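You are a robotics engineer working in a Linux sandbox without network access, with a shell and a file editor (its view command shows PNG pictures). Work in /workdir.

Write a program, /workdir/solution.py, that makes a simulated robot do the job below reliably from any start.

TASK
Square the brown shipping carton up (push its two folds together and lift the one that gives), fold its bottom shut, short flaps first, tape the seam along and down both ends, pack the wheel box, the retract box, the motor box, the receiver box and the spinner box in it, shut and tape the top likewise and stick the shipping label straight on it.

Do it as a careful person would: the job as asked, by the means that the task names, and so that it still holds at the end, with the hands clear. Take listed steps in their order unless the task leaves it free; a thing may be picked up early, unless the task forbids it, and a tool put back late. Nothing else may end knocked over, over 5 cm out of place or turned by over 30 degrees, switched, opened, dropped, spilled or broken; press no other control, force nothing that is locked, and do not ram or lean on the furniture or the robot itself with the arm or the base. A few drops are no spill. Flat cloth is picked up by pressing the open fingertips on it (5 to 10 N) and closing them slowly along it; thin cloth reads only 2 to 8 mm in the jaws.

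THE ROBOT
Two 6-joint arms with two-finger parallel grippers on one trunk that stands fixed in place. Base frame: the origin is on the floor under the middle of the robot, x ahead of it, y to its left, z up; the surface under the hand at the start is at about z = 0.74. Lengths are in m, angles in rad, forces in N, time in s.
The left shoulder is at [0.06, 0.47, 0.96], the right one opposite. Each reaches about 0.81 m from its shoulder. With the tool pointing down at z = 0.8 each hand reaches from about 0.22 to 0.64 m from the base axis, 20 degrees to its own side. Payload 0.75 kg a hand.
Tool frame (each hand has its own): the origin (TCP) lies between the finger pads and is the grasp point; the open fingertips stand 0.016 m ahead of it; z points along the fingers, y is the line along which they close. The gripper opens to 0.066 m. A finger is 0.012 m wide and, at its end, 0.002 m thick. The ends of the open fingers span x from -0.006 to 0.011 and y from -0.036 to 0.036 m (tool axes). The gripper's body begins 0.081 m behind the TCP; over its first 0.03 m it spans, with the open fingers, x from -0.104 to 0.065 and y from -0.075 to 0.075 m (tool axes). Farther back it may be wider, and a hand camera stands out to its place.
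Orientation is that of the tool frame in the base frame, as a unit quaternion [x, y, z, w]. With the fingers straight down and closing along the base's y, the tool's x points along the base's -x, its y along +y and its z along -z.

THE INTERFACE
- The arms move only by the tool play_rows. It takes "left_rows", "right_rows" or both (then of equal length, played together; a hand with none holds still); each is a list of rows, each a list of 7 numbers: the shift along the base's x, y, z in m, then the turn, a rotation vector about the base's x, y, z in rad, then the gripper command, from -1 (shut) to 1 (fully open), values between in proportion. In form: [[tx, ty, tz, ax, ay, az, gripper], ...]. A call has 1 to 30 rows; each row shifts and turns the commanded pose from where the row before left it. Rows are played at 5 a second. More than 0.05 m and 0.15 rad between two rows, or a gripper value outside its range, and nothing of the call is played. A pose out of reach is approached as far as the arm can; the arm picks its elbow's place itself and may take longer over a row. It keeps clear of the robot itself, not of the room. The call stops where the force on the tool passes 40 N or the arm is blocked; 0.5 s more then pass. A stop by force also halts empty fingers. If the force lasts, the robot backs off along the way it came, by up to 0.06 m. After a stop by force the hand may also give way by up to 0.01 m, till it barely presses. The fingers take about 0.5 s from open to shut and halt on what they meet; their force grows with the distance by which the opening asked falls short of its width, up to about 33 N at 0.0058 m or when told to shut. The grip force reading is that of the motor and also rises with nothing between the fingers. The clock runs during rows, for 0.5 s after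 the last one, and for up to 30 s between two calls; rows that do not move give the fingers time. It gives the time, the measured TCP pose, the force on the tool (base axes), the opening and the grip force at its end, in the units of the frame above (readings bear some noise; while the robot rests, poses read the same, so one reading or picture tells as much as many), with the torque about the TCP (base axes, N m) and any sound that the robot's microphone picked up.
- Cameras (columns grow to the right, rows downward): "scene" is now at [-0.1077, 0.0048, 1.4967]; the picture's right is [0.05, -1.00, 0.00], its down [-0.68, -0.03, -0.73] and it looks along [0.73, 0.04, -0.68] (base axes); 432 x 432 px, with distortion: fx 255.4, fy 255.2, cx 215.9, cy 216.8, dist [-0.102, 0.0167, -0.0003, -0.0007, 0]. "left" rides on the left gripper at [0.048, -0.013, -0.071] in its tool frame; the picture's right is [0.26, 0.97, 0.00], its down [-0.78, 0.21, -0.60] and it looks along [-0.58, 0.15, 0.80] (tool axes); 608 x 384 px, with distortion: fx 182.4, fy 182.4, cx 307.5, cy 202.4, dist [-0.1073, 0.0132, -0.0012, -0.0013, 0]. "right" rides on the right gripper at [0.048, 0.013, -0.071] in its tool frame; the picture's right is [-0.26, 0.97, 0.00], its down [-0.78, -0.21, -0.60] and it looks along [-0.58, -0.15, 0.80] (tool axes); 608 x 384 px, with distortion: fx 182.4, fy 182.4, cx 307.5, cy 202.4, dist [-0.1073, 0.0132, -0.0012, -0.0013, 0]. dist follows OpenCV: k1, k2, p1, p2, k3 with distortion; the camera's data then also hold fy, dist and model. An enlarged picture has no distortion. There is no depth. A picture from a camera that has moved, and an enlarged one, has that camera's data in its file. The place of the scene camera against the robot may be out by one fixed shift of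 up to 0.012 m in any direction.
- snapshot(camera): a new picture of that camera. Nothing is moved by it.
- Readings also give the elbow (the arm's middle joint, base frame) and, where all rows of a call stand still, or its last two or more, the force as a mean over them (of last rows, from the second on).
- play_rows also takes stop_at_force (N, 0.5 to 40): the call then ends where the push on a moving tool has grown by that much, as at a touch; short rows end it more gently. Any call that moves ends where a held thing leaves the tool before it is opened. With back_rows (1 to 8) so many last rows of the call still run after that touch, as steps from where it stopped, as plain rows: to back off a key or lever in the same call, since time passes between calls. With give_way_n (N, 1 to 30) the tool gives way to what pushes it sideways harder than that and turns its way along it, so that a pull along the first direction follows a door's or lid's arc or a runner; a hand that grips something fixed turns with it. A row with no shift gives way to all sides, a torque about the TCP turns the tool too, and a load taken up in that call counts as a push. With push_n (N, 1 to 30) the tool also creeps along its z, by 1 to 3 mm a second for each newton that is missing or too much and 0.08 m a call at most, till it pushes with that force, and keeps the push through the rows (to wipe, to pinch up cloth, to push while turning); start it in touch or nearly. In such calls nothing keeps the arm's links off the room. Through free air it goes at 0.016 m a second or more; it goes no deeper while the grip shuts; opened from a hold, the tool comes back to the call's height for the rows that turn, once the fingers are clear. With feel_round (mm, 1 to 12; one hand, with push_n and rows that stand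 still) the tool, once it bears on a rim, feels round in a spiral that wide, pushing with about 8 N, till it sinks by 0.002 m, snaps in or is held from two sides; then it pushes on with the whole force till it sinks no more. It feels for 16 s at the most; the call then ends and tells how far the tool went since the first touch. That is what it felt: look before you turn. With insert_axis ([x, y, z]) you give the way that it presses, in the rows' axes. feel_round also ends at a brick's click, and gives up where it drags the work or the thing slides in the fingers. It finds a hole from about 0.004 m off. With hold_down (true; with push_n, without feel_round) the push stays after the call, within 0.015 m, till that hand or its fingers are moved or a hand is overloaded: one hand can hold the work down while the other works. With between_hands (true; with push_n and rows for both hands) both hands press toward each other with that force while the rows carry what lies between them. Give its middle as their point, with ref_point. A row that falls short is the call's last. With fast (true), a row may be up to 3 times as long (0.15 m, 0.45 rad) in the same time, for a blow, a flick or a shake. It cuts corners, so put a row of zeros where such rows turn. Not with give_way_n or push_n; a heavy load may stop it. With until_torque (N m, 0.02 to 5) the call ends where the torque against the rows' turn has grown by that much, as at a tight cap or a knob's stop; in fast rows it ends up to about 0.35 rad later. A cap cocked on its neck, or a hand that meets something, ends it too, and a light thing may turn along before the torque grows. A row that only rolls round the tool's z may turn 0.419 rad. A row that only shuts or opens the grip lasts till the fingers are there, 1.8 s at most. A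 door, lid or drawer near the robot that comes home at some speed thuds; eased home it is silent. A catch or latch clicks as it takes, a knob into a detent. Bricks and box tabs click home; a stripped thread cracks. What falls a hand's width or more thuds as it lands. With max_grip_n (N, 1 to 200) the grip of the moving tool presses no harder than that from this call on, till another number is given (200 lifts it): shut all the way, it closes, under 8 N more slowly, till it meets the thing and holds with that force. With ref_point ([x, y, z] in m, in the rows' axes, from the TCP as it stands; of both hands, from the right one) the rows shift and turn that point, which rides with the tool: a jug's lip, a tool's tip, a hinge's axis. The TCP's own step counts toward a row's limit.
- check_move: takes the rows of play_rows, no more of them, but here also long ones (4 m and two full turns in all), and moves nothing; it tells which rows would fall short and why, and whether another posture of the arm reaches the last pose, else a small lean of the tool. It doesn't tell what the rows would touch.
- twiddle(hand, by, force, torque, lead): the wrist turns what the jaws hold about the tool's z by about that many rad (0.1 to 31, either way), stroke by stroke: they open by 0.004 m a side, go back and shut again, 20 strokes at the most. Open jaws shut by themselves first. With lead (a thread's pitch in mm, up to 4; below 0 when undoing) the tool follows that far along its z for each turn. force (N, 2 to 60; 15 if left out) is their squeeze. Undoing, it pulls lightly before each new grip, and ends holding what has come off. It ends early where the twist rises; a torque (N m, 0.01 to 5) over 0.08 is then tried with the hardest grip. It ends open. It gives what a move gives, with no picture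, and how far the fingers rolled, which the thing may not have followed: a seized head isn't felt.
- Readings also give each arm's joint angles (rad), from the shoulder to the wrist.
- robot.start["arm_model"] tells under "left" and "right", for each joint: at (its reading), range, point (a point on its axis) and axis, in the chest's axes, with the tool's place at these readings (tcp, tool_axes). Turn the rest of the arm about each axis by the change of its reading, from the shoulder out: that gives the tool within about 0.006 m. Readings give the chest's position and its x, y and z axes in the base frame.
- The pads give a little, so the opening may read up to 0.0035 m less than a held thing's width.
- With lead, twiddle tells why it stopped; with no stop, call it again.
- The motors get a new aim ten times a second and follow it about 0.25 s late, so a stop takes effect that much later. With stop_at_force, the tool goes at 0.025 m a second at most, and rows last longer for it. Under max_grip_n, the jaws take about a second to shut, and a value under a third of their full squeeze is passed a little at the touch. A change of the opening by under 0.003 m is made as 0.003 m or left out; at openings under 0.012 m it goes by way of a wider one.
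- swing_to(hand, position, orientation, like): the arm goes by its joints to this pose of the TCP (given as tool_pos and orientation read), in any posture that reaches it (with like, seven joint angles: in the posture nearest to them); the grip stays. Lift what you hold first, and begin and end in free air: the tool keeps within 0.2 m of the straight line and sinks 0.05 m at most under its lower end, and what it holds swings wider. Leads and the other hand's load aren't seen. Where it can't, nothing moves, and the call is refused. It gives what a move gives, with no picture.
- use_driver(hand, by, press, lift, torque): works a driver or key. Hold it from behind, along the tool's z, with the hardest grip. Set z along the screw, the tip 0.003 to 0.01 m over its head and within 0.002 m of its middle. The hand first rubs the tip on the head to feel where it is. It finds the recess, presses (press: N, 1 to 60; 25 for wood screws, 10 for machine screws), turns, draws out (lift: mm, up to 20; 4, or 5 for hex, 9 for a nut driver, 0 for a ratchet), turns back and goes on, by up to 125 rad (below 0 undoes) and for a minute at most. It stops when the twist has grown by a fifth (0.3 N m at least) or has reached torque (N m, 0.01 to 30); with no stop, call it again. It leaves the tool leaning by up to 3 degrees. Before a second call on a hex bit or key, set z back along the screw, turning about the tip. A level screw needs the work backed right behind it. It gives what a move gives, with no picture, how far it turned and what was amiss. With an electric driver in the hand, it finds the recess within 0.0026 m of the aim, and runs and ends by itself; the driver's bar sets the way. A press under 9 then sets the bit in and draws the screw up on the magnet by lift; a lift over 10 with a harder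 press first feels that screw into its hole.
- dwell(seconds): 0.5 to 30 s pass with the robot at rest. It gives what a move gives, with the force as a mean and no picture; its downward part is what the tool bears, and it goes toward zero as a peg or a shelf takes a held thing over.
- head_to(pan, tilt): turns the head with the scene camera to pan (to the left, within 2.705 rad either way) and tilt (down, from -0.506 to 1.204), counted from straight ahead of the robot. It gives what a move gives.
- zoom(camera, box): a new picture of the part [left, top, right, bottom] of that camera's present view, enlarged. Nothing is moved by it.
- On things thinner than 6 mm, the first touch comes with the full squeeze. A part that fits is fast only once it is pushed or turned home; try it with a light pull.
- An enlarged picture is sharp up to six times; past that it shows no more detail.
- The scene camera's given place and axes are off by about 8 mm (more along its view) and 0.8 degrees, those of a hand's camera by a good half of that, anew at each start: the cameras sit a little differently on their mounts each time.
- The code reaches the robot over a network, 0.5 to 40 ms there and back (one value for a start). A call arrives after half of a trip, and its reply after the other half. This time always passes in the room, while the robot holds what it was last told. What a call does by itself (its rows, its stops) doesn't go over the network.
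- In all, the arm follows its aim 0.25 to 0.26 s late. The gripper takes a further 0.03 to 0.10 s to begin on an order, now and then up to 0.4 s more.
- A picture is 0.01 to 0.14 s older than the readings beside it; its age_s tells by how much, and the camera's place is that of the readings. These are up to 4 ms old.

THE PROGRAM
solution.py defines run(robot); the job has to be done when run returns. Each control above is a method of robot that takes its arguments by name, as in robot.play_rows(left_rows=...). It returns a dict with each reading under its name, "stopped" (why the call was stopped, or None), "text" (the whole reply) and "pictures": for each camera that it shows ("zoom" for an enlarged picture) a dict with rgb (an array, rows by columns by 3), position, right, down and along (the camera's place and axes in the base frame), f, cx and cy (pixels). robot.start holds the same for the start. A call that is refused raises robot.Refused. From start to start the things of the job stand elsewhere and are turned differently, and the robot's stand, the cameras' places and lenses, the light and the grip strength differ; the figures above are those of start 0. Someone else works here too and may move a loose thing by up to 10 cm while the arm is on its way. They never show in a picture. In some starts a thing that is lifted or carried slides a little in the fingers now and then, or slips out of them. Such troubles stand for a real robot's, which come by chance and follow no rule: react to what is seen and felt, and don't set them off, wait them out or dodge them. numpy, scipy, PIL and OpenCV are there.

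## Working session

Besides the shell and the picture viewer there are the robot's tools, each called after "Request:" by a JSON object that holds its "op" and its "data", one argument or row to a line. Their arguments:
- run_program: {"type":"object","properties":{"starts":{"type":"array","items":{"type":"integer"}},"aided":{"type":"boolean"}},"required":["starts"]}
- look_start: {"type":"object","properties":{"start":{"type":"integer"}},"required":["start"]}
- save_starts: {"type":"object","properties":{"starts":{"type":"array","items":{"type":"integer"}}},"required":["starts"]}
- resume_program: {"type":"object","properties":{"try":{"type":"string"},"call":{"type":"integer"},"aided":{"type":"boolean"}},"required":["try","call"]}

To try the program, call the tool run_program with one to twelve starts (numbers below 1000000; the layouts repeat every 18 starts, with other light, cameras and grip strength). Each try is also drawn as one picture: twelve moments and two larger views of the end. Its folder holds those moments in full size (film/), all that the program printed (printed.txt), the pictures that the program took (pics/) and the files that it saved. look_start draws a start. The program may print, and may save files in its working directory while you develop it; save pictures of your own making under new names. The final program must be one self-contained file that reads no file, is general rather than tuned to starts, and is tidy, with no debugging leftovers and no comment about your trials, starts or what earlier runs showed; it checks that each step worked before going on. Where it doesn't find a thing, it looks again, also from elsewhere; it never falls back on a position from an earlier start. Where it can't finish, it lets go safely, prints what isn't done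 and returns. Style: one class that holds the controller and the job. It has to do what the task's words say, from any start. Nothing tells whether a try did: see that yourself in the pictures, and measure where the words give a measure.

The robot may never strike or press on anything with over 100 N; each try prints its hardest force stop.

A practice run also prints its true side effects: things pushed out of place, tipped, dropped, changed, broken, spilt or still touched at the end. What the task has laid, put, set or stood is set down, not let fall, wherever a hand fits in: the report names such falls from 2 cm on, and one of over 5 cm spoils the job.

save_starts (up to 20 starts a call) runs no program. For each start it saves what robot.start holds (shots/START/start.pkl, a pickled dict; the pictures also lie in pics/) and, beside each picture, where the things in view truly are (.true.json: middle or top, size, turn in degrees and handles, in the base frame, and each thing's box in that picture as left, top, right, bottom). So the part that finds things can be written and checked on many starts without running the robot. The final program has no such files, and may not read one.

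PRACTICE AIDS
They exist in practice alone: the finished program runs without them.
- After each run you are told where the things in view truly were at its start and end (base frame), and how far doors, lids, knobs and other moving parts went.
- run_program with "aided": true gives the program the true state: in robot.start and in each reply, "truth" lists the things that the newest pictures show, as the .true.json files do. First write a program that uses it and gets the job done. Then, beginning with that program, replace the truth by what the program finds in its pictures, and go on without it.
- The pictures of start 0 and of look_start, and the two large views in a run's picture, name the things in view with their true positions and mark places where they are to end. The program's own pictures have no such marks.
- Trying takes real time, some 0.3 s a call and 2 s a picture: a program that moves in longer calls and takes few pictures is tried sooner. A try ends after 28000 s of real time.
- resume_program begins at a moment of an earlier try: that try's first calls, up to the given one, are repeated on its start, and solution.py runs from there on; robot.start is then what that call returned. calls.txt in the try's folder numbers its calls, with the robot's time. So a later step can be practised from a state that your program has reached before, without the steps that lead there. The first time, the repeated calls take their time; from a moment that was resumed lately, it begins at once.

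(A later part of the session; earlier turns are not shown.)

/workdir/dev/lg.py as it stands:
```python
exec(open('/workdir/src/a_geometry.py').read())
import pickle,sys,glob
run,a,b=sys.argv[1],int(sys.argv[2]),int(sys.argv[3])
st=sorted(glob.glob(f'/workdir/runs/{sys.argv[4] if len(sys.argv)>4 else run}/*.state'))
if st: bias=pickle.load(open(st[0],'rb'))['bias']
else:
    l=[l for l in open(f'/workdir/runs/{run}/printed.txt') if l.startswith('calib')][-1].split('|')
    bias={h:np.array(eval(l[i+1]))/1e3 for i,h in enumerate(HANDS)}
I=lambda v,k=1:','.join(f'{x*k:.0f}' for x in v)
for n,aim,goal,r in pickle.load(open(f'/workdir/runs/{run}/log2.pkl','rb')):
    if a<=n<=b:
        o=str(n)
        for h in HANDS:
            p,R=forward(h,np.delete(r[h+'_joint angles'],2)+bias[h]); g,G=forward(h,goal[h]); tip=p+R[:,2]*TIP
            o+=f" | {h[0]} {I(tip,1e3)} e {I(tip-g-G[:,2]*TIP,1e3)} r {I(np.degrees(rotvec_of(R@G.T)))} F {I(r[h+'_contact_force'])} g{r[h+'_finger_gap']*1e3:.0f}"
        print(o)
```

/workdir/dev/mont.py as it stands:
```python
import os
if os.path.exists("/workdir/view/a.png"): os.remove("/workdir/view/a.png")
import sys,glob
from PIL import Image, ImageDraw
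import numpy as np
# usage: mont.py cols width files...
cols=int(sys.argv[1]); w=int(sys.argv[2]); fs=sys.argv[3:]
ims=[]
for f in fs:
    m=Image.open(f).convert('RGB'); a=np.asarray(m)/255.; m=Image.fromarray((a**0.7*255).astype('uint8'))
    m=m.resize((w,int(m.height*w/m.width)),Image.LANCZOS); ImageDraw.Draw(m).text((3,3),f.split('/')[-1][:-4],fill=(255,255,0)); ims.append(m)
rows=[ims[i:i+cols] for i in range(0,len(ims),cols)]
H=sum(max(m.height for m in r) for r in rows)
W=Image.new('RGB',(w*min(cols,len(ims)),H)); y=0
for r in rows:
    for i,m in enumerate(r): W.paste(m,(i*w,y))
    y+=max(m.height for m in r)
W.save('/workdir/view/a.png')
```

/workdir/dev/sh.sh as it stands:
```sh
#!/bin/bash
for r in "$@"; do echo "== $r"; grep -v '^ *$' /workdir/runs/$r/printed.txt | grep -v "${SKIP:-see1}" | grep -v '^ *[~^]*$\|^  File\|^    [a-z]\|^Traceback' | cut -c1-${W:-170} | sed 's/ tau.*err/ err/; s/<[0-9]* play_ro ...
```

```bash
cd /workdir; bash dev/sh.sh 094_start42 094_start46 | cut -c1-130; python3 dev/lg.py 094_start42 46 68; python3 dev/lg.py 094_start46 48 72
```

```text
== 094_start42
calib 0.96 423,28,96,2 | 14,9,-9,-48,8,-5 | 19,5,-5,-29,-27,23 | -5,0,7,-5,8,-8 in 369,106,828 yaw 96
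SAVED 01calibrate 33 t 27
SAVED 02slide 45 t 42
 <64 play_rows> stopped in row 1 (right hand): the arm was blocked; the commanded pose is now the measured one
Trouble: a move was cut short (stopped in row 1 (right hand): the arm was blocked; the commanded pose is now the measured one).
 thud, thud => [76] f11 see3 q0.76 461,-120,91,17 u 0,0,0,-0: in 411,-30,842 yaw 91
 <82 play_rows> stopped in row 7 (right hand): the force on the tool passed its limit at 55 N (the readings are from after the sto
Trouble: a move was cut short (stopped in row 7 (right hand): the force on the tool passed its limit at 55 N (the readings are fro
 [94] f15 see3 q0.68 465,-113,91,18 u 0,0,0,-0: in 415,-22,842 yaw 91
 <100 play_rows> stopped in row 7 (right hand): the force on the tool passed its limit at 46 N (the readings are from after the st
Trouble: a move was cut short (stopped in row 7 (right hand): the force on the tool passed its limit at 46 N (the readings are fro
 [112] f19 see3 q0.70 466,-106,92,17 u 0,0,0,-0: in 416,-17,842 yaw 92
 <118 play_rows> stopped in row 7 (right hand): the force on the tool passed its limit at 43 N (the readings are from after the st
Trouble: a move was cut short (stopped in row 7 (right hand): the force on the tool passed its limit at 43 N (the readings are fro
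GAVE UP
== 094_start46
calib 0.93 418,19,111,2 | 1,14,-21,-6,23,106 | 44,8,-5,-104,-29,37 | -2,-4,5,-6,4,-1 in 345,84,828 yaw 110
SAVED 01calibrate 33 t 27
SAVED 02slide 47 t 45
 [79] f11 see3 q0.52 439,-90,87,26 u 0,0,0,-0: fbf=0 in 303,-119,855 yaw 110
Trouble: the carton is not seen in the shape that it should have.
 [91] f14 see3 q0.54 439,-90,87,26 u 0,0,0,-0: fbf=0 in 303,-119,855 yaw 110
Trouble: the carton is not seen in the shape that it should have.
 [103] f17 see3 q0.52 439,-90,87,26 u 0,0,0,-0: fbf=0 in 303,-119,855 yaw 110
Trouble: the carton is not seen in the shape that it should have.
 [115] f20 see3 q0.55 378,-184,111,35 u 0,0,0,-0: fbf=0 in 303,-119,855 yaw 110
 <121 play_rows> stopped in row 10 (right hand): the force on the tool passed its limit at 48 N (the readings are from after the s
Trouble: a move was cut short (stopped in row 10 (right hand): the force on the tool passed its limit at 48 N (the readings are fr
GAVE UP
46 | l 427,205,813 e -1,2,-0 r 0,0,0 F 8,-5,-3 g0 | r 433,-166,814 e -2,-3,-4 r -0,0,-0 F 8,6,-3 g0
48 | l 425,205,759 e -4,2,-1 r -0,1,0 F 2,-2,3 g0 | r 431,-166,762 e -3,-3,-3 r 0,0,0 F 1,0,2 g0
49 | l 424,242,759 e -4,1,-1 r -0,1,0 F 8,-4,-5 g0 | r 432,-219,763 e -3,-1,-2 r -0,0,0 F 7,4,-4 g0
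50 | l 424,243,756 e -4,1,-0 r -0,0,0 F -4,2,3 g0 | r 430,-204,759 e -5,-2,-1 r -0,0,0 F -5,-3,3 g0
51 | l 427,243,756 e -1,2,-0 r 0,-0,0 F -6,3,2 g0 | r 435,-201,760 e 0,1,-0 r 0,0,-0 F -7,-3,2 g0
52 | l 429,241,756 e 1,-1,-0 r 0,-0,0 F -6,3,2 g0 | r 435,-201,760 e 0,1,-1 r 0,0,-0 F -7,-3,2 g0
53 | l 428,242,738 e -1,0,1 r -0,0,-0 F -6,4,24 g0 | r 432,-200,739 e -3,2,3 r 0,0,0 F -6,-3,22 g0
54 | l 425,232,741 e -4,1,0 r 0,0,0 F 2,-2,3 g0 | r 432,-192,747 e -2,-1,-0 r -0,-0,0 F -0,0,4 g0
55 | l 423,232,739 e -5,1,-2 r -0,0,0 F -5,1,4 g0 | r 432,-191,746 e -3,0,-1 r 0,0,-0 F -2,-0,4 g0
56 | l 426,231,739 e -2,-0,-2 r -0,1,-0 F -8,3,4 g0 | r 433,-190,746 e -1,1,-1 r -0,0,0 F -7,-2,4 g0
57 | l 427,231,739 e -2,0,-2 r 0,1,-0 F 2,-1,-4 g0 | r 434,-190,745 e -1,1,-2 r -0,0,0 F 4,2,-4 g0
58 | l 428,225,741 e -0,-3,0 r 0,-0,-0 F -4,4,-0 g0 | r 431,-185,746 e -4,3,-1 r -0,0,0 F -1,-4,-2 g0
59 | l 429,224,742 e 1,-4,1 r -0,-0,-0 F 4,5,-2 g0 | r 431,-184,746 e -4,4,-1 r -0,-0,1 F 0,-8,-0 g0
60 | l 429,224,742 e 0,-3,1 r -0,-0,-0 F 1,9,-1 g0 | r 430,-184,764 e -4,2,-3 r -1,1,1 F 0,-10,-7 g0
61 | l 428,225,741 e -0,-3,0 r -0,-0,-0 F 2,13,5 g0 | r 431,-182,781 e -3,-0,-4 r -0,0,1 F 1,-14,-5 g0
62 | l 429,226,742 e 0,-2,1 r 0,-0,-0 F 2,16,2 g0 | r 438,-179,807 e 3,-5,-3 r -1,-0,-0 F 0,-18,-4 g0
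63 | l 428,226,742 e -1,-2,1 r 0,-0,-0 F 1,16,3 g0 | r 442,-175,827 e 8,-11,-1 r -1,-1,-1 F 0,-20,-2 g0
64 | l 428,227,741 e -1,-1,0 r 0,-0,-1 F -1,1,1 g0 | r 443,-173,828 e 9,-10,-1 r -1,-1,-1 F 1,-0,-1 g0
65 | l 430,229,743 e 3,2,2 r -0,0,1 F 1,2,2 g18 | r 455,-191,827 e 11,-17,-1 r -1,-0,-2 F 3,-4,0 g19
66 | l 439,240,1035 e 11,13,-10 r 2,1,2 F 2,6,-6 g19 | r 458,-191,1042 e 15,-17,-4 r -1,0,-2 F 1,-5,-3 g19
67 | l 430,224,1041 e 2,-3,-4 r 1,0,-0 F 4,-1,-1 g20 | r 332,-380,1048 e 2,0,4 r 0,2,0 F 6,2,2 g66
48 | l 430,196,810 e -4,2,-3 r 0,1,0 F 6,-4,-3 g0 | r 420,-175,814 e 1,-4,-4 r -2,0,-0 F 9,5,-3 g0
50 | l 429,195,758 e -6,1,-2 r -0,1,-0 F 1,-1,3 g0 | r 417,-176,762 e -0,-4,-3 r -1,0,-0 F 2,1,3 g0
51 | l 433,234,757 e -4,1,-3 r -0,1,0 F 7,-4,-4 g0 | r 413,-228,761 e -3,-1,-3 r -1,0,-0 F 7,5,-4 g0
52 | l 435,234,755 e -2,1,-1 r -0,0,0 F -3,2,2 g0 | r 413,-215,757 e -3,-5,-4 r -1,0,-0 F -5,-3,2 g0
53 | l 434,232,754 e -2,-0,-2 r 0,0,0 F -0,1,-2 g0 | r 416,-211,761 e 1,0,0 r -0,0,-0 F -2,-1,-5 g0
54 | l 436,232,755 e -1,-1,-1 r -0,0,-0 F -3,2,-2 g0 | r 417,-210,761 e 1,0,1 r -0,0,-0 F -1,0,-4 g0
55 | l 435,234,738 e -2,1,1 r 0,0,-0 F -4,3,15 g0 | r 411,-209,740 e -5,2,4 r -0,1,1 F -8,-4,25 g0
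56 | l 433,223,741 e -3,1,0 r -0,0,0 F 2,-0,3 g0 | r 414,-202,745 e -2,-3,-3 r -2,-0,0 F 1,1,2 g0
57 | l 431,223,739 e -5,1,-2 r -0,1,0 F -4,3,4 g0 | r 417,-200,748 e 0,-0,0 r 0,0,-0 F -2,-0,-0 g0
58 | l 436,222,741 e -0,1,-0 r -0,0,0 F -4,2,-0 g0 | r 417,-199,748 e 0,0,0 r 0,0,-0 F -1,1,-0 g0
59 | l 433,216,742 e -3,-3,1 r -0,-0,-1 F -3,5,1 g0 | r 416,-195,747 e -1,2,-0 r 0,0,-1 F -6,-6,4 g0
60 | l 435,215,742 e -1,-3,1 r -0,-0,-0 F 1,8,0 g0 | r 414,-195,747 e -2,2,-0 r 0,0,1 F -1,-8,0 g0
61 | l 435,216,742 e -1,-3,1 r 0,-0,-1 F -3,12,2 g0 | r 413,-193,764 e -4,2,-4 r 0,1,0 F -1,-11,-6 g0
62 | l 436,216,742 e -0,-3,1 r -0,-0,-0 F 4,14,0 g0 | r 417,-192,784 e 1,-1,-1 r 0,0,-0 F -2,-15,-6 g0
63 | l 433,216,742 e -3,-2,1 r 0,0,-1 F -4,16,0 g0 | r 420,-180,814 e 3,2,3 r 0,-0,-1 F -1,-16,-0 g0
64 | l 433,216,741 e -3,-2,-0 r 0,0,-1 F -0,17,2 g0 | r 421,-168,837 e 3,5,8 r 1,-0,-1 F -3,-16,3 g0
65 | l 435,216,741 e -1,-2,-0 r 0,-0,-1 F -0,11,-0 g0 | r 422,-141,869 e 3,6,7 r 2,-0,-1 F -1,-10,2 g0
66 | l 432,217,741 e -4,-2,-2 r 0,0,-1 F -3,9,-2 g0 | r 424,-110,893 e 4,7,7 r 2,-0,-1 F -5,-9,5 g0
67 | l 445,109,740 e -1,1,-4 r 0,-0,-0 F -7,11,4 g0 | r 428,-214,892 e -2,13,6 r 2,-0,0 F 6,-1,2 g0
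68 | l 440,103,739 e -6,-5,-4 r 0,-0,-1 F 6,0,-4 g0 | r 429,-166,912 e -4,16,6 r 2,-0,1 F -6,-6,5 g0
69 | l 440,106,739 e -6,-2,-4 r 0,1,-0 F 1,5,1 g0 | r 431,-129,915 e -3,8,3 r 1,0,1 F -8,-9,2 g0
70 | l 444,107,738 e -2,-1,-3 r 0,0,-0 F -4,4,4 g0 | r 428,-277,836 e 1,3,1 r 1,-0,0 F 1,-1,5 g0
71 | l 443,123,739 e -3,-5,-3 r -0,0,-1 F 8,-7,-3 g0 | r 427,-298,836 e 1,2,1 r 1,-0,0 F 8,2,-4 g0
72 | l 446,130,927 e -1,2,-8 r 0,1,0 F 1,-1,-4 g0 | r 425,-302,931 e -2,-2,-5 r -1,1,-0 F 1,-0,-6 g0
```

```bash
cd /workdir; ls runs/094_start46/ | head -40 | tr '\n' ' '; cat dev/pops.py; python3 dev/pops.py 091 094; python3 dev/mont.py 1 1100 runs/094_start46/fit010.jpg runs/094_start46/fit011.jpg; sed -n '70,80p' runs/094_start46/calls.txt | cut -c1-200
```

```text
01calibrate.state 02slide.state calls.txt film film.png fit001.jpg fit002.jpg fit003.jpg fit004.jpg fit005.jpg fit006.jpg fit007.jpg fit008.jpg fit009.jpg fit010.jpg fit011.jpg fit012.jpg fit013.jpg fit014.jpg fit015.jpg fit016.jpg fit017.jpg fit018.jpg fit019.jpg fit020.jpg fit021.jpg fit022.jpg log2.pkl pics printed.txt solution.py exec(open('/workdir/src/a_geometry.py').read())
exec(open('/workdir/src/b_vision.py').read())
import pickle,sys,glob
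I=lambda v,k=1:','.join(f'{x*k:.0f}' for x in v)
for d in sorted(sum((glob.glob(f'/workdir/runs/{r}_start*') for r in sys.argv[1:]),[])):
    st=sorted(glob.glob(d+'/*.state'))
    if not st: continue
    bias=pickle.load(open(st[0],'rb'))['bias']; L=[]
    for n,aim,goal,r in pickle.load(open(d+'/log2.pkl','rb')):
        if n>150: break
        t={h:placed(forward(h,np.delete(r[h+'_joint angles'],2)+bias[h]),Z*TIP) for h in HANDS}; g={h:placed(forward(h,goal[h]),Z*TIP) for h in HANDS}
        L.append((n,t,g,r))
    for i in range(3,len(L)-1):
        n,t,g,r=L[i]; gp=L[i-1][2]; tp=L[i-1][1]
        if 0.015<g['right'][2]-gp['right'][2]<0.025 and gp['right'][2]<0.76 and abs(g['left'][2]-gp['left'][2])<0.001 and g['left'][2]<0.752:
            j=max(k for k in range(i) if L[k][2]['left'][2]<0.739 and L[k][2]['left'][2]<L[k+1][2]['left'][2]-0.0025); tb=L[j][1]
            sp=lambda t:np.linalg.norm(t['left']-t['right'])*1e3
            print(d[-11:],n,f"x {tp['left'][0]*1e3:.0f} {tp['right'][0]*1e3:.0f} table {tb['left'][2]*1e3:.1f} {tb['right'][2]*1e3:.1f} F {L[j][3]['right_contact_force'][2]:.0f} over {(tp['left']-tb['left'])[2]*1e3:.1f} {(tp['right']-tb['right'])[2]*1e3:.1f} span {sp(tp):.1f} ->",' '.join(f'{sp(L[k][1]):.0f}' for k in range(i,i+3)), 'dy',I([(t[h]-tp[h])[1] for h in HANDS],1e3))
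091_start36 61 x 433 420 table 739.8 740.1 F 16 over 4.2 9.8 span 409.5 -> 409 406 401 dy -0,1
091_start37 59 x 459 448 table 739.5 741.9 F 3 over 4.4 8.9 span 411.8 -> 356 340 401 dy -26,31
091_start38 59 x 393 382 table 740.1 740.5 F 13 over 3.0 9.1 span 410.8 -> 410 407 401 dy -1,2
091_start39 61 x 388 387 table 739.0 741.6 F 6 over 2.6 9.1 span 409.5 -> 408 406 400 dy -1,1
091_start40 61 x 455 450 table 739.1 739.7 F 13 over 3.1 9.6 span 413.3 -> 412 410 404 dy -0,2
091_start41 50 x 413 411 table 739.1 741.5 F 12 over 3.9 8.4 span 411.1 -> 411 408 401 dy -0,1
091_start42 59 x 396 393 table 738.2 739.7 F 15 over 2.8 8.8 span 409.6 -> 408 406 401 dy 0,2
091_start43 59 x 451 462 table 739.9 742.9 F 13 over 3.8 8.3 span 410.7 -> 356 341 401 dy -25,31
091_start44 59 x 418 432 table 739.7 738.8 F 10 over 3.0 9.4 span 411.9 -> 412 409 403 dy -1,-0
091_start45 61 x 454 456 table 739.3 739.2 F 6 over 3.9 7.7 span 410.4 -> 411 407 400 dy 1,1
091_start46 84 x 402 382 table 738.1 740.3 F 16 over 3.5 7.2 span 410.5 -> 411 412 403 dy 0,0
091_start47 61 x 431 407 table 740.2 739.9 F 17 over 4.6 7.7 span 411.7 -> 411 408 401 dy -1,1
094_start37 60 x 437 423 table 739.2 739.3 F 20 over 3.2 9.1 span 410.6 -> 411 408 402 dy 0,1
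094_start38 62 x 431 411 table 740.0 740.3 F 25 over 3.1 9.3 span 410.7 -> 409 407 401 dy 0,2
094_start40 62 x 433 416 table 738.6 740.4 F 22 over 4.3 8.2 span 412.7 -> 413 410 404 dy 1,1
094_start42 60 x 429 431 table 737.9 739.2 F 22 over 3.9 7.1 span 408.7 -> 409 409 410 dy 0,1
094_start45 62 x 414 428 table 739.5 738.8 F 23 over 2.5 7.8 span 410.0 -> 410 408 402 dy 0,1
094_start46 61 x 435 414 table 738.1 739.9 F 25 over 3.9 7.4 span 410.6 -> 410 411 403 dy 1,2
70 74.7 s play_rows
71 75.6 s play_rows
72 77.1 s play_rows
73 80.5 s play_rows
74 80.5 s zoom
75 80.6 s zoom
76 80.6 s zoom
77 80.9 s zoom
78 80.9 s zoom
79 81.0 s zoom
80 82.3 s play_rows
```

View /workdir/view/a.png

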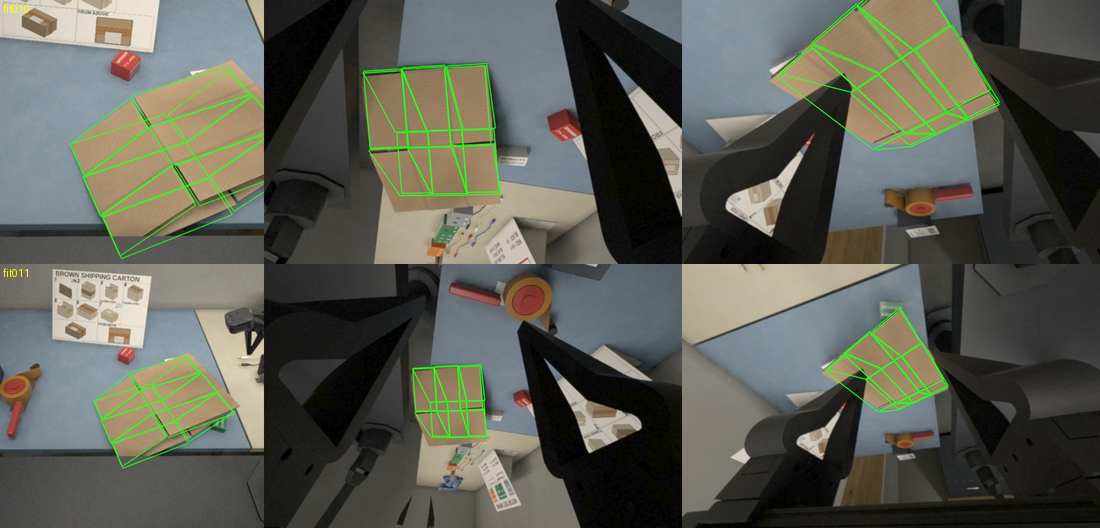

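```bash
cd /workdir; ls runs/094_start46/film; python3 dev/mont.py 2 600 $(ls runs/094_start46/film/* | sed -n '7,10p'); python3 dev/lg.py 094_start46 72 74; grep -v '^ *$' runs/094_start46/printed.txt | sed -n 1,12p | cut -c1-140
```

```text
00_0s.png
01_11s.png
02_22s.png
03_33s.png
04_38s.png
05_49s.png
06_61s.png
07_75s.png
08_86s.png
09_91s.png
10_99s.png
11_110s.png
72 | l 446,130,927 e -1,2,-8 r 0,1,0 F 1,-1,-4 g0 | r 425,-302,931 e -2,-2,-5 r -1,1,-0 F 1,-0,-6 g0
73 | l 328,380,1047 e -2,-0,3 r -0,2,-0 F 6,-2,2 g66 | r 332,-381,1045 e 2,-1,1 r 0,0,-0 F 1,2,-3 g66
   [4] f1 see1 q0.94 421,27,110,2 u 0,0,0,-0: fbf=0 true 416,20,747 yaw 110
   [32] f2 see1 q0.98 421,27,110,2 u 0,0,0,-0: fbf=0 in 345,84,828 yaw 110
calib 0.93 418,19,111,2 | 1,14,-21,-6,23,106 | 44,8,-5,-104,-29,37 | -2,-4,5,-6,4,-1  in 345,84,828 yaw 110
SAVED 01calibrate 33 t 27
   [38] f7 see1 q0.95 418,19,111,2 u 0,0,0,-0: fbf=0 in 345,84,828 yaw 110
   [47] f8 see1 q0.94 444,11,88,2 u 0,0,0,-0: fbf=0 in 402,98,828 yaw 88
SAVED 02slide 47 t 45
   [49] f9 see1 q0.95 443,10,87,2 u 0,0,0,-0: fbf=0 in 402,98,828 yaw 88
   [79] f11 see3 q0.52 439,-90,87,26 u 0,0,0,-0: fbf=0 in 303,-119,855 yaw 110
Trouble: the carton is not seen in the shape that it should have.
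   [91] f14 see3 q0.54 439,-90,87,26 u 0,0,0,-0: fbf=0 in 303,-119,855 yaw 110
Trouble: the carton is not seen in the shape that it should have.
```

View /workdir/view/a.png

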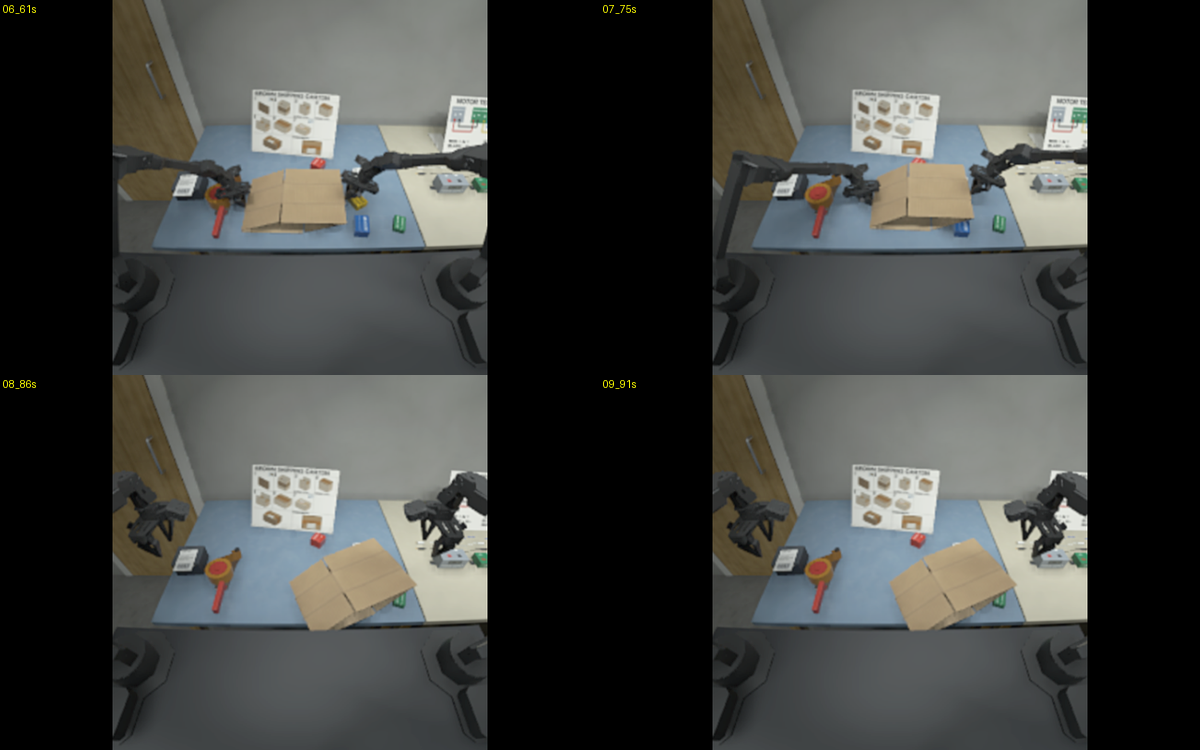

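```bash
cd /workdir; grep -v '^ *$' runs/091_start46/printed.txt | sed -n 4,16p | cut -c1-140; grep -v '^ *$' runs/094_start40/printed.txt | sed -n 7,12p | cut -c1-140; W=150 bash dev/sh.sh 094_start40 | tail -32
```

```text
SAVED 01calibrate 33 t 27
   [39] f7 see1 q0.92 418,18,111,2 u 0,0,0,-0: fbf=0 in 345,84,828 yaw 110
   [48] f8 see1 q0.96 412,15,85,2 u 0,0,0,-0: fbf=0 in 374,105,828 yaw 85
SAVED 02slide 48 t 46
   [50] f9 see1 q0.97 412,15,85,2 u 0,0,0,-0: fbf=0 in 374,105,828 yaw 85
   [67] f10 see3 q0.87 412,1,87,2 u 0,0,0,-0: fbf=0 true 410,2,747 yaw 87
SAVED 03pop 67 t 65
   [73] f12 see1 q0.90 412,1,87,2 u 0,0,0,-0: fbf=0 in 370,90,828 yaw 87
   [99] f13 see3 q0.91 428,-101,87,28 u 0,0,0,-0: in 383,-22,828 yaw 87
SAVED 04pop 99 t 102
   [101] f14 see1 q0.99 428,-101,88,28 u 0,0,0,-0: fbf=0 lw=28 true 424,-99,784 yaw 87
   [118] f17 see3 q0.91 364,21,89,33 u -2,2,1,-1: fbf=0 lw=32 true 360,21,876 yaw 89
SAVED 05stand 118 t 124
SAVED 02slide 47 t 44
   [49] f9 see1 q0.94 441,16,88,2 u 0,0,0,-0: fbf=0 in 394,107,828 yaw 89
   [77] f10 see3 q0.97 456,-85,88,29 u 0,0,0,-0: in 407,-7,828 yaw 89
SAVED 03pop 77 t 81
   [79] f11 see1 q0.99 457,-85,89,29 u 0,0,0,-0: fbf=0 lw=30 true 450,-82,786 yaw 89
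   [96] f14 see3 q0.92 372,13,89,31 u -4,2,-0,-1: kbf=-4 fbf=0 lw=31 true 364,15,876 yaw 90
 [151] f22 see3 q0.85 360,65,41,89 u -4,95,-1,94: fbf=-0 lbf=92 lw=88 rbf=89 in 356,72,921 yaw 41
SAVED 08carry 151 t 181
 [176] f24 see3 q0.89 364,61,40,89 u 47,89,46,90: kbf=47 fbf=46 lbf=92 lw=88 in 361,67,921 yaw 40
SAVED 09crease 176 t 209
SAVED 10hold 185 t 221
 rip => rip => rip => rip => rip => rip, rip => rip, rip => rip => rip => rip => snap => [256] f31 see3 q0.91 376,69,44,92 u 91,98,90,90: kbf=90 fbf=90 lbf=91 lw=92 in 366,71,921 yaw 44
SAVED 11tape 256 t 324
 tape far ############..... ok [True]
 tape near #########........ ok [True]
 [291] f36 see3 q0.96 366,13,128,87 u 1,-1,4,3: lbf=91 lw=92 true 360,19,792 yaw 121
SAVED 12roll 291 t 368
 [304] f38 see3 q0.78 373,61,42,88 u 4,0,1,5: kbf=90 lbf=91 lw=92 in 364,64,748 yaw 41
SAVED 13carry 304 t 385
 [315] f40 see3 q0.77 373,61,41,89 u -16,-0,-17,4: ktf=-16 ftf=-16 lbf=90 lw=92 in 365,64,748 yaw 41
SAVED 14flare 315 t 402
 f41 wheel scene q0.99 err 6,-2 -0 z -0
 f42 wheel right q0.98 err 2,-2 -0 z -3
 f43 wheel right q0.89 err 0,-2 0 z -6
Trouble: the right hand cannot reach [0.39 0.135 0.779].
 [362] f54 see3 q0.77 353,103,41,90 u -12,-1,3,6: kbf=90 ktf=-16 lbf=90 lw=92 in 347,107,748 yaw 41
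 f55 wheel scene q1.00 err 7,-2 -0 z -0
 f56 wheel right q0.97 err 3,-2 0 z -3
 f57 wheel right q0.91 err 0,-2 0 z -7
Trouble: the right hand cannot reach [0.377 0.142 0.78 ].
 [404] f68 see3 q0.74 348,116,42,90 u -11,-1,4,6: ktf=-16 ftf=-13 lbf=90 lw=92 in 342,119,748 yaw 42
 f69 wheel scene q1.00 err 6,-2 -0 z -0
 f70 wheel right q0.96 err 1,-2 -0 z -3
 f71 wheel right q0.88 err 1,-2 -0 z -3
Trouble: the right hand cannot reach [0.357 0.147 0.796].
 <437 play_rows> stopped in row 3 (right hand): the force on the tool passed its limit at 40 N (the readings are from after the stop); the commanded 
Trouble: a move was cut short (stopped in row 3 (right hand): the force on the tool passed its limit at 40 N (the readings are from after the stop); t
GAVE UP
```

```bash
cd /workdir; W=150 bash dev/sh.sh 094_start37 | sed -n '/roll/,$p' | head -24; W=200 bash dev/sh.sh 094_start38 | sed -n '/flare/,$p' | grep -v 'scene q' | head -60 | cut -c1-260;  grep -h 'right q' runs/094_start45/printed.txt
```

```text
SAVED 13roll 307 t 380
 [322] f40 see3 q0.78 368,57,41,88 u 4,1,1,4: kbf=90 lbf=90 lw=92 in 364,58,748 yaw 41
SAVED 14carry 322 t 398
 [333] f42 see3 q0.81 367,57,41,89 u -18,-0,-18,5: ktf=-16 ftf=-19 lbf=90 lw=92 in 364,58,748 yaw 41
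SAVED 15flare 333 t 415
 f43 wheel scene q0.99 err -2,-0 -1 z -0
 f44 wheel right q0.98 err 1,0 -1 z -5
 f45 wheel right q0.99 err 1,0 -1 z -4
 f48 wheel right q0.69 err 1,-1 -1 z -1
[370] stowed wheel 418,106,762 yaw -138.0 tilt 0 | s,w 71,3 age 0 g 66 hand 334,-378,1063 e 4,2,3 T 0,0,0,0,0,0
SAVED 16stow 370 t 451
 f49 retract scene q0.94 err -3,-2 -1 z -0
 f50 retract right q0.93 err 1,-3 -1 z -5
 f51 retract scene q0.79 err -3,-2 -0 z -0
 f52 retract right q0.98 err -3,-3 0 z -4
 f53 retract right q1.00 err -3,-3 -0 z -4
Trouble: the right hand cannot reach [0.348 0.148 0.822].
 [428] f65 see3 q0.74 330,136,32,88 u -12,1,-16,0: ktf=-16 ftf=-13 lw=92 in 325,137,748 yaw 33
 f66 retract scene q0.75 err -3,-2 -1 z -0
 f67 retract right q0.96 err -1,-3 -1 z -2
 f68 retract right q0.96 err -3,-3 -1 z -4
Trouble: the carton is not seen in the shape that it should have.
 [466] f78 see3 q0.80 332,183,47,91 u 5,-2,-18,5: ktf=-16 lw=92 in 330,186,748 yaw 47
 f79 retract scene q0.80 err -3,-1 -1 z -0
SAVED 14flare 327 t 408
 f42 wheel right q1.00 err 3,-1 -0 z -3
 f44 wheel right q0.25 err 8,11 3 z -11
 f45 wheel right q0.19 err 31,8 20 z -12
 f46 wheel right q0.71 err -9,-12 -0 z -12
 f47 wheel right q0.47 err 14,-4 -0 z -28
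 f49 wheel right q0.30 err 2,12 6 z -13
 f50 wheel right q0.21 err 24,7 21 z -12
 f51 wheel right q0.74 err -9,-12 -0 z -12
 f52 wheel right q0.48 err 10,-5 -0 z -22
 f54 wheel right q0.30 err -3,13 6 z -12
 f55 wheel right q0.19 err 23,6 21 z -12
 f56 wheel right q0.63 err -19,-9 -1 z -12
Trouble: the wheel box is not found.
 [402] f65 see3 q0.80 366,59,42,89 u -16,-1,2,4: ktf=-14 ftf=-16 lw=92 in 364,60,748 yaw 42
 f67 wheel right q0.25 err 16,12 -3 z -12
 f68 wheel right q0.21 err 27,8 21 z -12
 f69 wheel right q0.57 err -14,-11 -0 z -12
Trouble: the wheel box is not found.
 [425] f78 see3 q0.82 366,59,42,89 u -16,-1,3,5: ktf=-14 ftf=-16 lw=92 in 364,60,748 yaw 42
 f80 wheel right q0.25 err 8,-0 -5 z -12
 f81 wheel right q0.21 err 28,7 21 z -12
 f82 wheel right q0.60 err -19,-10 -0 z -12
Trouble: the wheel box is not found.
 [448] f91 see3 q0.82 366,59,42,89 u -16,-1,3,5: ktf=-14 ftf=-16 lw=92 in 364,60,748 yaw 42
 f93 wheel right q0.25 err 13,12 -1 z -12
 f94 wheel right q0.22 err 20,6 22 z -12
 f95 wheel right q0.80 err -9,-12 -0 z -13
 f96 wheel right q0.50 err 4,-1 -1 z -23
 f98 wheel right q0.99 err 2,-1 -0 z -3
 f100 wheel right q0.98 err 0,-5 -1 z -2
 f102 wheel right q0.96 err 1,-3 -0 z -2
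 f103 wheel right q0.93 err 1,-3 -1 z -1
 f106 wheel right q0.77 err 11,9 0 z 2
[540] stowed wheel 419,111,762 yaw 43.0 tilt 180 | s,w 73,4 age 0 g 66 hand 331,-379,1063 e 1,1,3 T 0,0,0,0,0,0
SAVED 15stow 540 t 598
 f108 retract right q0.90 err -1,0 -1 z -2
 f109 retract right q1.00 err -1,0 -1 z -1
 f112 retract right q0.69 err 11,11 1 z 5
[571] stowed retract 422,105,793 yaw 42.0 tilt 0 | s,w 71,-3 age 0 g 66 hand 333,-378,1062 e 3,2,2 T 0,0,0,0,0,0
SAVED 16stow 571 t 629
 f114 motor right q1.00 err -0,-0 -1 z -2
 f115 motor right q0.99 err 0,-1 -1 z -1
 thud / stopped in row 4 (right hand): the held thing left the tool; the commanded pose is now the measured one =>Trouble: a move was cut short (stopped in row 4 (right hand): the held thing left the tool; the commanded pose is now the measured one).
 [600] f123 see3 q0.82 366,59,42,89 u -16,-1,2,5: ktf=-14 ftf=-16 lw=92 in 364,60,748 yaw 42
 f125 motor right q1.00 err -0,-0 0 z -1
 f126 motor right q0.99 err -0,0 0 z -2
 <618 play_rows> stopped in row 3 (right hand): the held thing left the tool; the commanded pose is now the measured one
Trouble: a move was cut short (stopped in row 3 (right hand): the held thing left the tool; the commanded pose is now the measured one).
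 [629] f134 see3 q0.81 366,59,42,90 u -16,-1,3,4: ktf=-14 ftf=-16 lw=92 in 364,60,748 yaw 42
 f136 motor right q1.00 err 0,-0 0 z -2
 f137 motor right q1.00 err 0,0 0 z -1
 f140 motor right q1.00 err 1,-1 0 z -7
[661] stowed motor 361,54,766 yaw -138.0 tilt 3 | s,w -8,-0 age 0 g 66 hand 328,-379,1059 e -2,1,-1 T 0,0,0,0,0,0
SAVED 17stow 661 t 708
 f142 receiver right q0.95 err 1,-2 0 z -0
 f143 receiver right q0.93 err 0,-2 -0 z -1
 f146 receiver right q0.97 err 3,2 0 z -4
[700] stowed receiver 420,103,821 yaw 42.0 tilt 0 | s,w 68,-3 age 0 g 66 hand 328,-380,1057 e -2,-0,-3 T 0,0,0,0,0,0
SAVED 18stow 700 t 746
   f42 wheel right q0.97 err 3,1 -0 z -3
   f44 wheel right q0.94 err 3,-1 0 z -3
   f45 wheel right q0.99 err 3,-1 1 z -2
   f49 wheel right q0.89 err 2,3 -0 z -4
   f52 retract right q0.83 err 3,2 -0 z -4
   f54 retract right q1.00 err 3,2 -0 z -4
   f56 retract right q0.98 err 3,1 -0 z -4
   f58 retract right q0.96 err 2,0 -0 z -2
   f59 retract right q0.96 err 3,-0 0 z -2
   f62 retract right q0.72 err 12,16 0 z -1
   f64 motor right q0.77 err 4,3 1 z -2
   f65 motor right q0.83 err 4,3 -0 z -1
   f68 motor right q1.00 err 2,3 -1 z -2
   f70 receiver right q0.89 err 1,2 0 z -2
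   f71 receiver right q0.95 err 0,2 -0 z -2
```

```bash
cd /workdir; W=200 bash dev/sh.sh 094_start38 | sed -n '/19stow/,$p' | cut -c1-300 | head -24; grep 'wheel scene' runs/094_start38/printed.txt | head -5; python3 dev/mont.py 3 400 runs/094_start38/fit04[1-46].jpg runs/094_start38/fit098.jpg
```

```text
SAVED 19stow 733 t 778
 [800] f154 see3 q0.83 356,53,41,89 u 55,90,49,91: ktf=45 ftf=53 lbf=90 ltf=89 lw=92 in 354,53,748 yaw 41
SAVED 20fold 800 t 857
SAVED 21hold 808 t 868
 [886] f161 see3 q0.72 374,-67,24,89 u 90,85,77,87: ktf=53 fbf=90 ftf=42 ltf=89 rbf=90 rtf=91
SAVED 22tape 886 t 982
SAVED 23hold 894 t 992
 rip => rip => rip => rip => rip => rip, rip => rip, rip =>Trouble: the left hand cannot reach [0.591 0.035 1.032].
 <943 play_rows> stopped in row 3 (left hand): the force on the tool passed its limit at 40 N (the readings are from after the stop); the commanded pose is now the measured one
Trouble: a move was cut short (stopped in row 3 (left hand): the force on the tool passed its limit at 40 N (the readings are from after the stop); the commanded pose is now the measured one).
 <945 play_rows> stopped in row 1 (left hand): the force on the tool passed its limit at 40 N (the readings are from after the stop); the commanded pose is now the measured one
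Trouble: a move was cut short (stopped in row 1 (left hand): the force on the tool passed its limit at 40 N (the readings are from after the stop); the commanded pose is now the measured one).
 snap / stopped in row 1 (left hand): the force on the tool passed its limit at 40 N (the readings are from after the stop); the commanded pose is now the measured one =>Trouble: a move was cut short (stopped in row 1 (left hand): the force on the tool passed its limit at 40 N (the readings are from
GAVE UP
 <951 play_rows> stopped in row 2 (left hand): the force on the tool passed its limit at 40 N (the readings are from after the stop); the commanded pose is now the measured one
RuntimeError: a move was cut short (stopped in row 2 (left hand): the force on the tool passed its limit at 40 N (the readings are from after the stop); the commanded pose is now the measured one)
   f41 wheel scene q1.00 err 0,-2 -0 z -1
   f43 wheel scene q0.17 err 24,-5 19 z -12
   f48 wheel scene q0.17 err 24,-5 19 z -12
   f53 wheel scene q0.19 err 24,-5 19 z -12
   f57 wheel scene q0.18 err 23,-5 19 z -12
```

View /workdir/view/a.png

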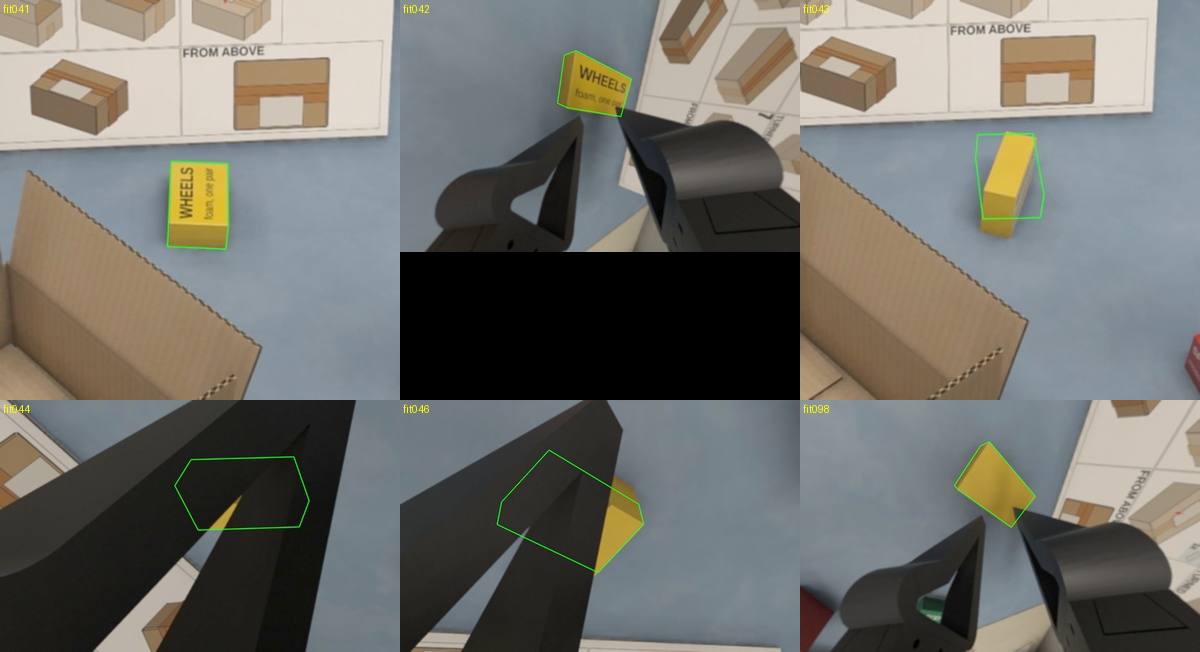

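```bash
cd /workdir; python3 dev/lg.py 094_start38 330 345 | sed 's/| l[^|]*//'; grep -v '^ *$' runs/094_start38/printed.txt | sed -n '/21hold/,/22tape/p' | cut -c1-150; python3 dev/lg.py 094_start38 828 872 | sed 's/ g[0-9]* |/ |/; s/ r [-0-9]*,[-0-9]*,[-0-9]* F/ F/g'
```

```text
330 | r 634,-116,861 e -2,-1,-10 r -1,0,0 F -8,-6,1 g29
331 | r 632,-118,802 e -4,-2,-10 r -1,1,-0 F 1,0,2 g29
332 | r 633,-118,801 e -4,-2,-10 r -1,1,-0 F -2,-1,-3 g29
333 | r 635,-115,807 e -1,1,-4 r -0,0,0 F 2,0,-4 g29
334 | r 636,-114,808 e -1,1,-3 r -0,0,0 F 4,4,-5 g29
335 | r 638,-115,814 e 1,0,3 r 0,-0,-0 F 7,4,-5 g29
337 | r 643,-113,782 e 3,2,12 r 1,-1,-0 F -8,-6,4 g29
338 | r 645,-111,781 e 6,3,12 r 1,-1,-0 F -10,-6,10 g29
339 | r 646,-111,781 e 6,4,12 r 1,-2,0 F -5,-3,13 g28
340 | r 646,-111,779 e 6,4,18 r 1,-1,-0 F -8,-6,22 g28
341 | r 597,-147,749 e -3,-8,-14 r -1,2,0 F 11,6,-1 g28
342 | r 596,-139,853 e -4,0,-14 r -1,1,-0 F 2,1,-6 g29
343 | r 329,-377,1047 e -1,3,3 r 1,1,0 F 6,2,2 g66
SAVED 21hold 808 t 868
   [886] f161 see3 q0.72 374,-67,24,89 u 90,85,77,87: ktf=53 fbf=90 ftf=42 ltf=89 rbf=90 rtf=91
SAVED 22tape 886 t 982
829 | l 169,-124,988 e -13,-3,11 F -0,7,4 | r 384,76,850 e 2,-7,-6 F -3,-5,16 g66
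830 | l 180,-124,984 e -1,-3,7 F 0,1,7 | r 384,76,850 e 2,-7,-6 F -2,-5,16 g66
831 | l 190,-119,978 e 9,2,1 F 1,0,8 | r 384,76,850 e 2,-7,-6 F -2,-6,16 g66
832 | l 211,-106,974 e 21,7,-1 F -1,-15,5 | r 384,76,849 e 2,-7,-7 F -2,-4,14 g66
833 | l 224,-93,970 e 22,9,-5 F -2,-16,4 | r 384,76,849 e 2,-7,-7 F -1,-4,14 g66
834 | l 231,-79,977 e 11,8,-22 F -4,-17,-6 | r 384,77,849 e 3,-7,-7 F -2,-4,15 g66
835 | l 236,-75,993 e 12,8,-24 F -4,-6,-10 | r 384,77,849 e 3,-7,-7 F -2,-4,15 g66
836 | l 239,-73,1012 e 11,5,-23 F -3,-4,-9 | r 384,77,849 e 3,-7,-7 F -1,-4,15 g66
837 | l 251,-68,1030 e 17,6,-19 F -1,-2,-7 | r 384,77,849 e 3,-7,-7 F -2,-4,15 g66
838 | l 245,-71,1037 e 8,0,-21 F 1,-11,-4 | r 384,77,849 e 3,-7,-7 F -2,-5,15 g66
839 | l 242,-72,1037 e 5,-1,-18 F 1,-14,-1 | r 384,77,849 e 3,-7,-7 F -2,-5,15 g66
840 | l 236,-71,1051 e -1,-0,-4 F 2,-13,-4 | r 384,77,849 e 3,-7,-7 F -1,-4,14 g66
841 | l 236,-71,1056 e -1,-0,0 F 0,-11,-6 | r 384,77,849 e 3,-7,-7 F -1,-4,15 g66
842 | l 235,-68,1039 e -2,3,-2 F -1,-0,1 | r 384,77,849 e 3,-7,-7 F -2,-3,15 g66
843 | l 235,-69,1039 e -2,2,-1 F -1,1,2 | r 386,81,870 e 2,-5,-15 F 1,-0,-3 g66
844 | l 235,-68,1038 e -2,3,-3 F -1,1,2 | r 384,-4,849 e -6,4,-7 F 3,4,5 g0
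845 | l 235,-68,1038 e -2,3,-3 F 0,1,0 | r 384,-7,849 e -6,1,-7 F 0,4,-1 g0
846 | l 235,-68,1038 e -2,3,-3 F -1,0,2 | r 384,-7,851 e -5,1,-5 F -0,4,-3 g0
847 | l 235,-68,1038 e -2,3,-3 F -1,1,2 | r 387,-8,853 e -2,1,-2 F -0,5,-2 g0
848 | l 236,-68,1038 e -1,3,-3 F -0,1,1 | r 388,-8,857 e -1,1,2 F 0,6,-2 g0
849 | l 236,-68,1037 e -1,3,-3 F 0,-0,0 | r 391,-12,846 e 1,-4,-1 F -0,3,13 g0
850 | l 258,-51,1036 e 3,4,-3 F 1,-11,6 | r 390,-12,845 e 1,-4,-3 F -0,3,12 g0
851 | l 310,-3,1042 e 1,4,-3 F 2,-9,4 | r 390,-12,845 e 0,-3,-2 F -1,2,14 g0
852 | l 404,87,1028 e 1,9,-16 F -2,2,-3 | r 390,-12,845 e 1,-4,-2 F -1,3,14 g0
853 | l 515,186,993 e 4,11,-16 F -9,2,-5 | r 390,-12,845 e 1,-4,-2 F -1,1,13 g0
854 | l 556,218,999 e 1,4,-12 F -6,1,-3 | r 390,-12,845 e 1,-4,-2 F -1,3,14 g0
855 | l 579,240,977 e -1,3,-5 F -12,1,-4 | r 390,-12,845 e 1,-4,-2 F -1,2,14 g0
856 | l 590,250,943 e -2,2,-1 F -12,-0,-2 | r 390,-12,845 e 1,-4,-2 F -2,2,14 g0
857 | l 582,235,930 e -13,-15,-1 F -13,0,-2 | r 390,-12,846 e 1,-3,-2 F -1,2,14 g0
858 | l 567,223,922 e -13,-15,-5 F 14,-1,-10 | r 390,-12,846 e 1,-3,-2 F -1,2,14 g0
859 | l 569,226,911 e -14,-13,0 F -11,1,-1 | r 390,-13,845 e 0,-4,-3 F -2,2,13 g0
860 | l 569,226,902 e -14,-13,-1 F -11,1,-1 | r 390,-13,845 e 0,-4,-3 F -2,2,13 g0
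861 | l 569,226,895 e -14,-13,-0 F -8,1,-0 | r 390,-13,845 e 0,-4,-3 F -2,1,12 g0
862 | l 545,208,933 e -6,-4,-4 F 12,-2,-9 | r 390,-13,845 e 0,-4,-3 F -2,2,13 g0
863 | l 537,199,947 e -4,-3,-5 F 12,-2,-8 | r 390,-13,845 e 0,-4,-3 F -2,3,13 g0
864 | l 526,189,961 e -3,-3,-5 F 12,-2,-7 | r 390,-13,845 e 0,-4,-3 F -2,2,13 g0
865 | l 514,177,974 e -3,-3,-3 F 12,-4,-6 | r 390,-13,845 e 0,-4,-3 F -2,1,14 g0
866 | l 500,165,984 e -3,-3,-4 F 11,-4,-5 | r 390,-13,845 e 0,-4,-3 F -2,0,14 g0
867 | l 487,154,994 e -2,-2,-2 F 11,-4,-6 | r 390,-13,845 e 0,-4,-3 F -1,2,14 g0
868 | l 473,140,999 e -2,-2,-3 F 10,-4,-6 | r 390,-13,845 e 0,-4,-3 F -1,1,14 g0
869 | l 458,127,1004 e -2,-2,-1 F 10,-4,-5 | r 390,-13,845 e 0,-4,-3 F -2,1,14 g0
870 | l 444,113,1005 e -1,-3,-2 F 9,-6,-6 | r 390,-13,845 e 0,-4,-3 F -2,1,13 g0
871 | l 578,239,963 e 0,3,-1 F -12,0,-3 | r 390,-13,845 e 0,-4,-3 F -1,2,12 g0
872 | l 358,266,1082 e 2,2,8 F 8,-3,-3 | r 390,-13,845 e 0,-4,-3 F -2,1,13 g0
```

```bash
cd /workdir; python3 dev/lg.py 094_start38 809 830 | cut -d'|' -f1,2;  python3 dev/lg.py 094_start38 872 882 | cut -c1-150; python3 dev/mont.py 3 400 runs/094_start38/fit15[6-9].jpg runs/094_start38/fit160.jpg runs/094_start38/film/10*
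```

```text
809 | l 330,382,1053 e -0,2,9 r -0,1,0 F 4,-2,4 g66 
812 | l 438,303,856 e -2,3,3 r 1,1,1 F 1,-0,3 g56 
814 | l 435,305,804 e -1,4,6 r 1,1,1 F 1,-1,2 g56 
815 | l 435,304,796 e -2,4,-2 r -1,1,3 F 1,-2,3 g56 
816 | l 433,305,795 e -3,4,-3 r -1,1,2 F -1,0,-2 g56 
817 | l 433,305,795 e -4,4,-3 r -1,1,3 F 0,-1,-2 g56 
818 | l 433,305,795 e -4,4,-3 r -1,1,3 F 1,-1,-2 g56 
819 | l 430,304,749 e -6,3,-4 r -2,1,3 F -3,3,5 g56 
820 | l 435,303,751 e -2,2,-2 r -1,1,2 F -4,3,2 g56 
821 | l 437,303,753 e -0,2,-0 r -0,0,1 F 0,1,-2 g56 
822 | l 437,302,753 e -0,1,-0 r -0,0,1 F -1,0,-2 g56 
823 | l 437,303,753 e 0,2,-0 r -0,0,1 F -1,-0,-2 g56 
824 | l 437,301,753 e 0,0,0 r -0,-0,1 F 1,-0,0 g22 
825 | l 294,310,1068 e 0,4,6 r 2,1,-1 F 1,-1,-9 g22 
826 | l 373,317,1099 e 0,3,6 r -1,1,-1 F 7,2,-3 g22 
827 | l 373,316,1094 e 0,2,0 r -0,0,1 F 8,1,-3 g22 
829 | l 169,-124,988 e -13,-3,11 r -0,-0,-4 F -0,7,4 g22 
830 | l 180,-124,984 e -1,-3,7 r -0,-1,-1 F 0,1,7 g22 
872 | l 358,266,1082 e 2,2,8 r -0,0,-1 F 8,-3,-3 g22 | r 390,-13,845 e 0,-4,-3 r -0,0,-0 F -2,1,13 g0
873 | l 357,266,1081 e 1,1,7 r -0,1,-1 F 5,-3,-3 g22 | r 382,-8,882 e -7,1,-15 r -1,1,0 F 2,2,-4 g0
874 | l 357,267,1081 e 1,2,7 r -0,1,-1 F 4,-0,-4 g22 | r 329,-380,1040 e -1,-0,-4 r -1,1,0 F 5,3,2 g66
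875 | l 296,309,1067 e 2,3,4 r 2,2,-0 F -7,4,-8 g22 | r 329,-381,1040 e -1,-1,-4 r -1,1,0 F 4,2,0 g66
876 | l 437,307,771 e 1,6,6 r 1,1,2 F 2,-1,-1 g22 | r 328,-381,1040 e -2,-1,-4 r -1,1,0 F 3,1,1 g66
877 | l 435,306,756 e -2,5,3 r 0,1,2 F -3,1,2 g22 | r 328,-381,1041 e -2,-1,-3 r -1,1,0 F 3,1,1 g66
878 | l 437,302,753 e 0,1,0 r 0,0,0 F 3,0,5 g22 | r 328,-381,1041 e -2,-1,-3 r -1,1,0 F 4,2,0 g66
879 | l 437,302,753 e 0,1,-0 r -0,0,1 F -0,0,-0 g56 | r 328,-381,1041 e -2,-1,-3 r -1,1,0 F 3,1,0 g66
880 | l 438,303,906 e 1,2,3 r 1,1,0 F -0,1,-5 g56 | r 328,-381,1041 e -2,-1,-3 r -1,1,0 F 3,1,1 g66
881 | l 331,383,1049 e 1,3,5 r 0,2,0 F 0,-0,-5 g66 | r 328,-381,1041 e -2,-1,-3 r -1,1,0 F 2,1,0 g66
```

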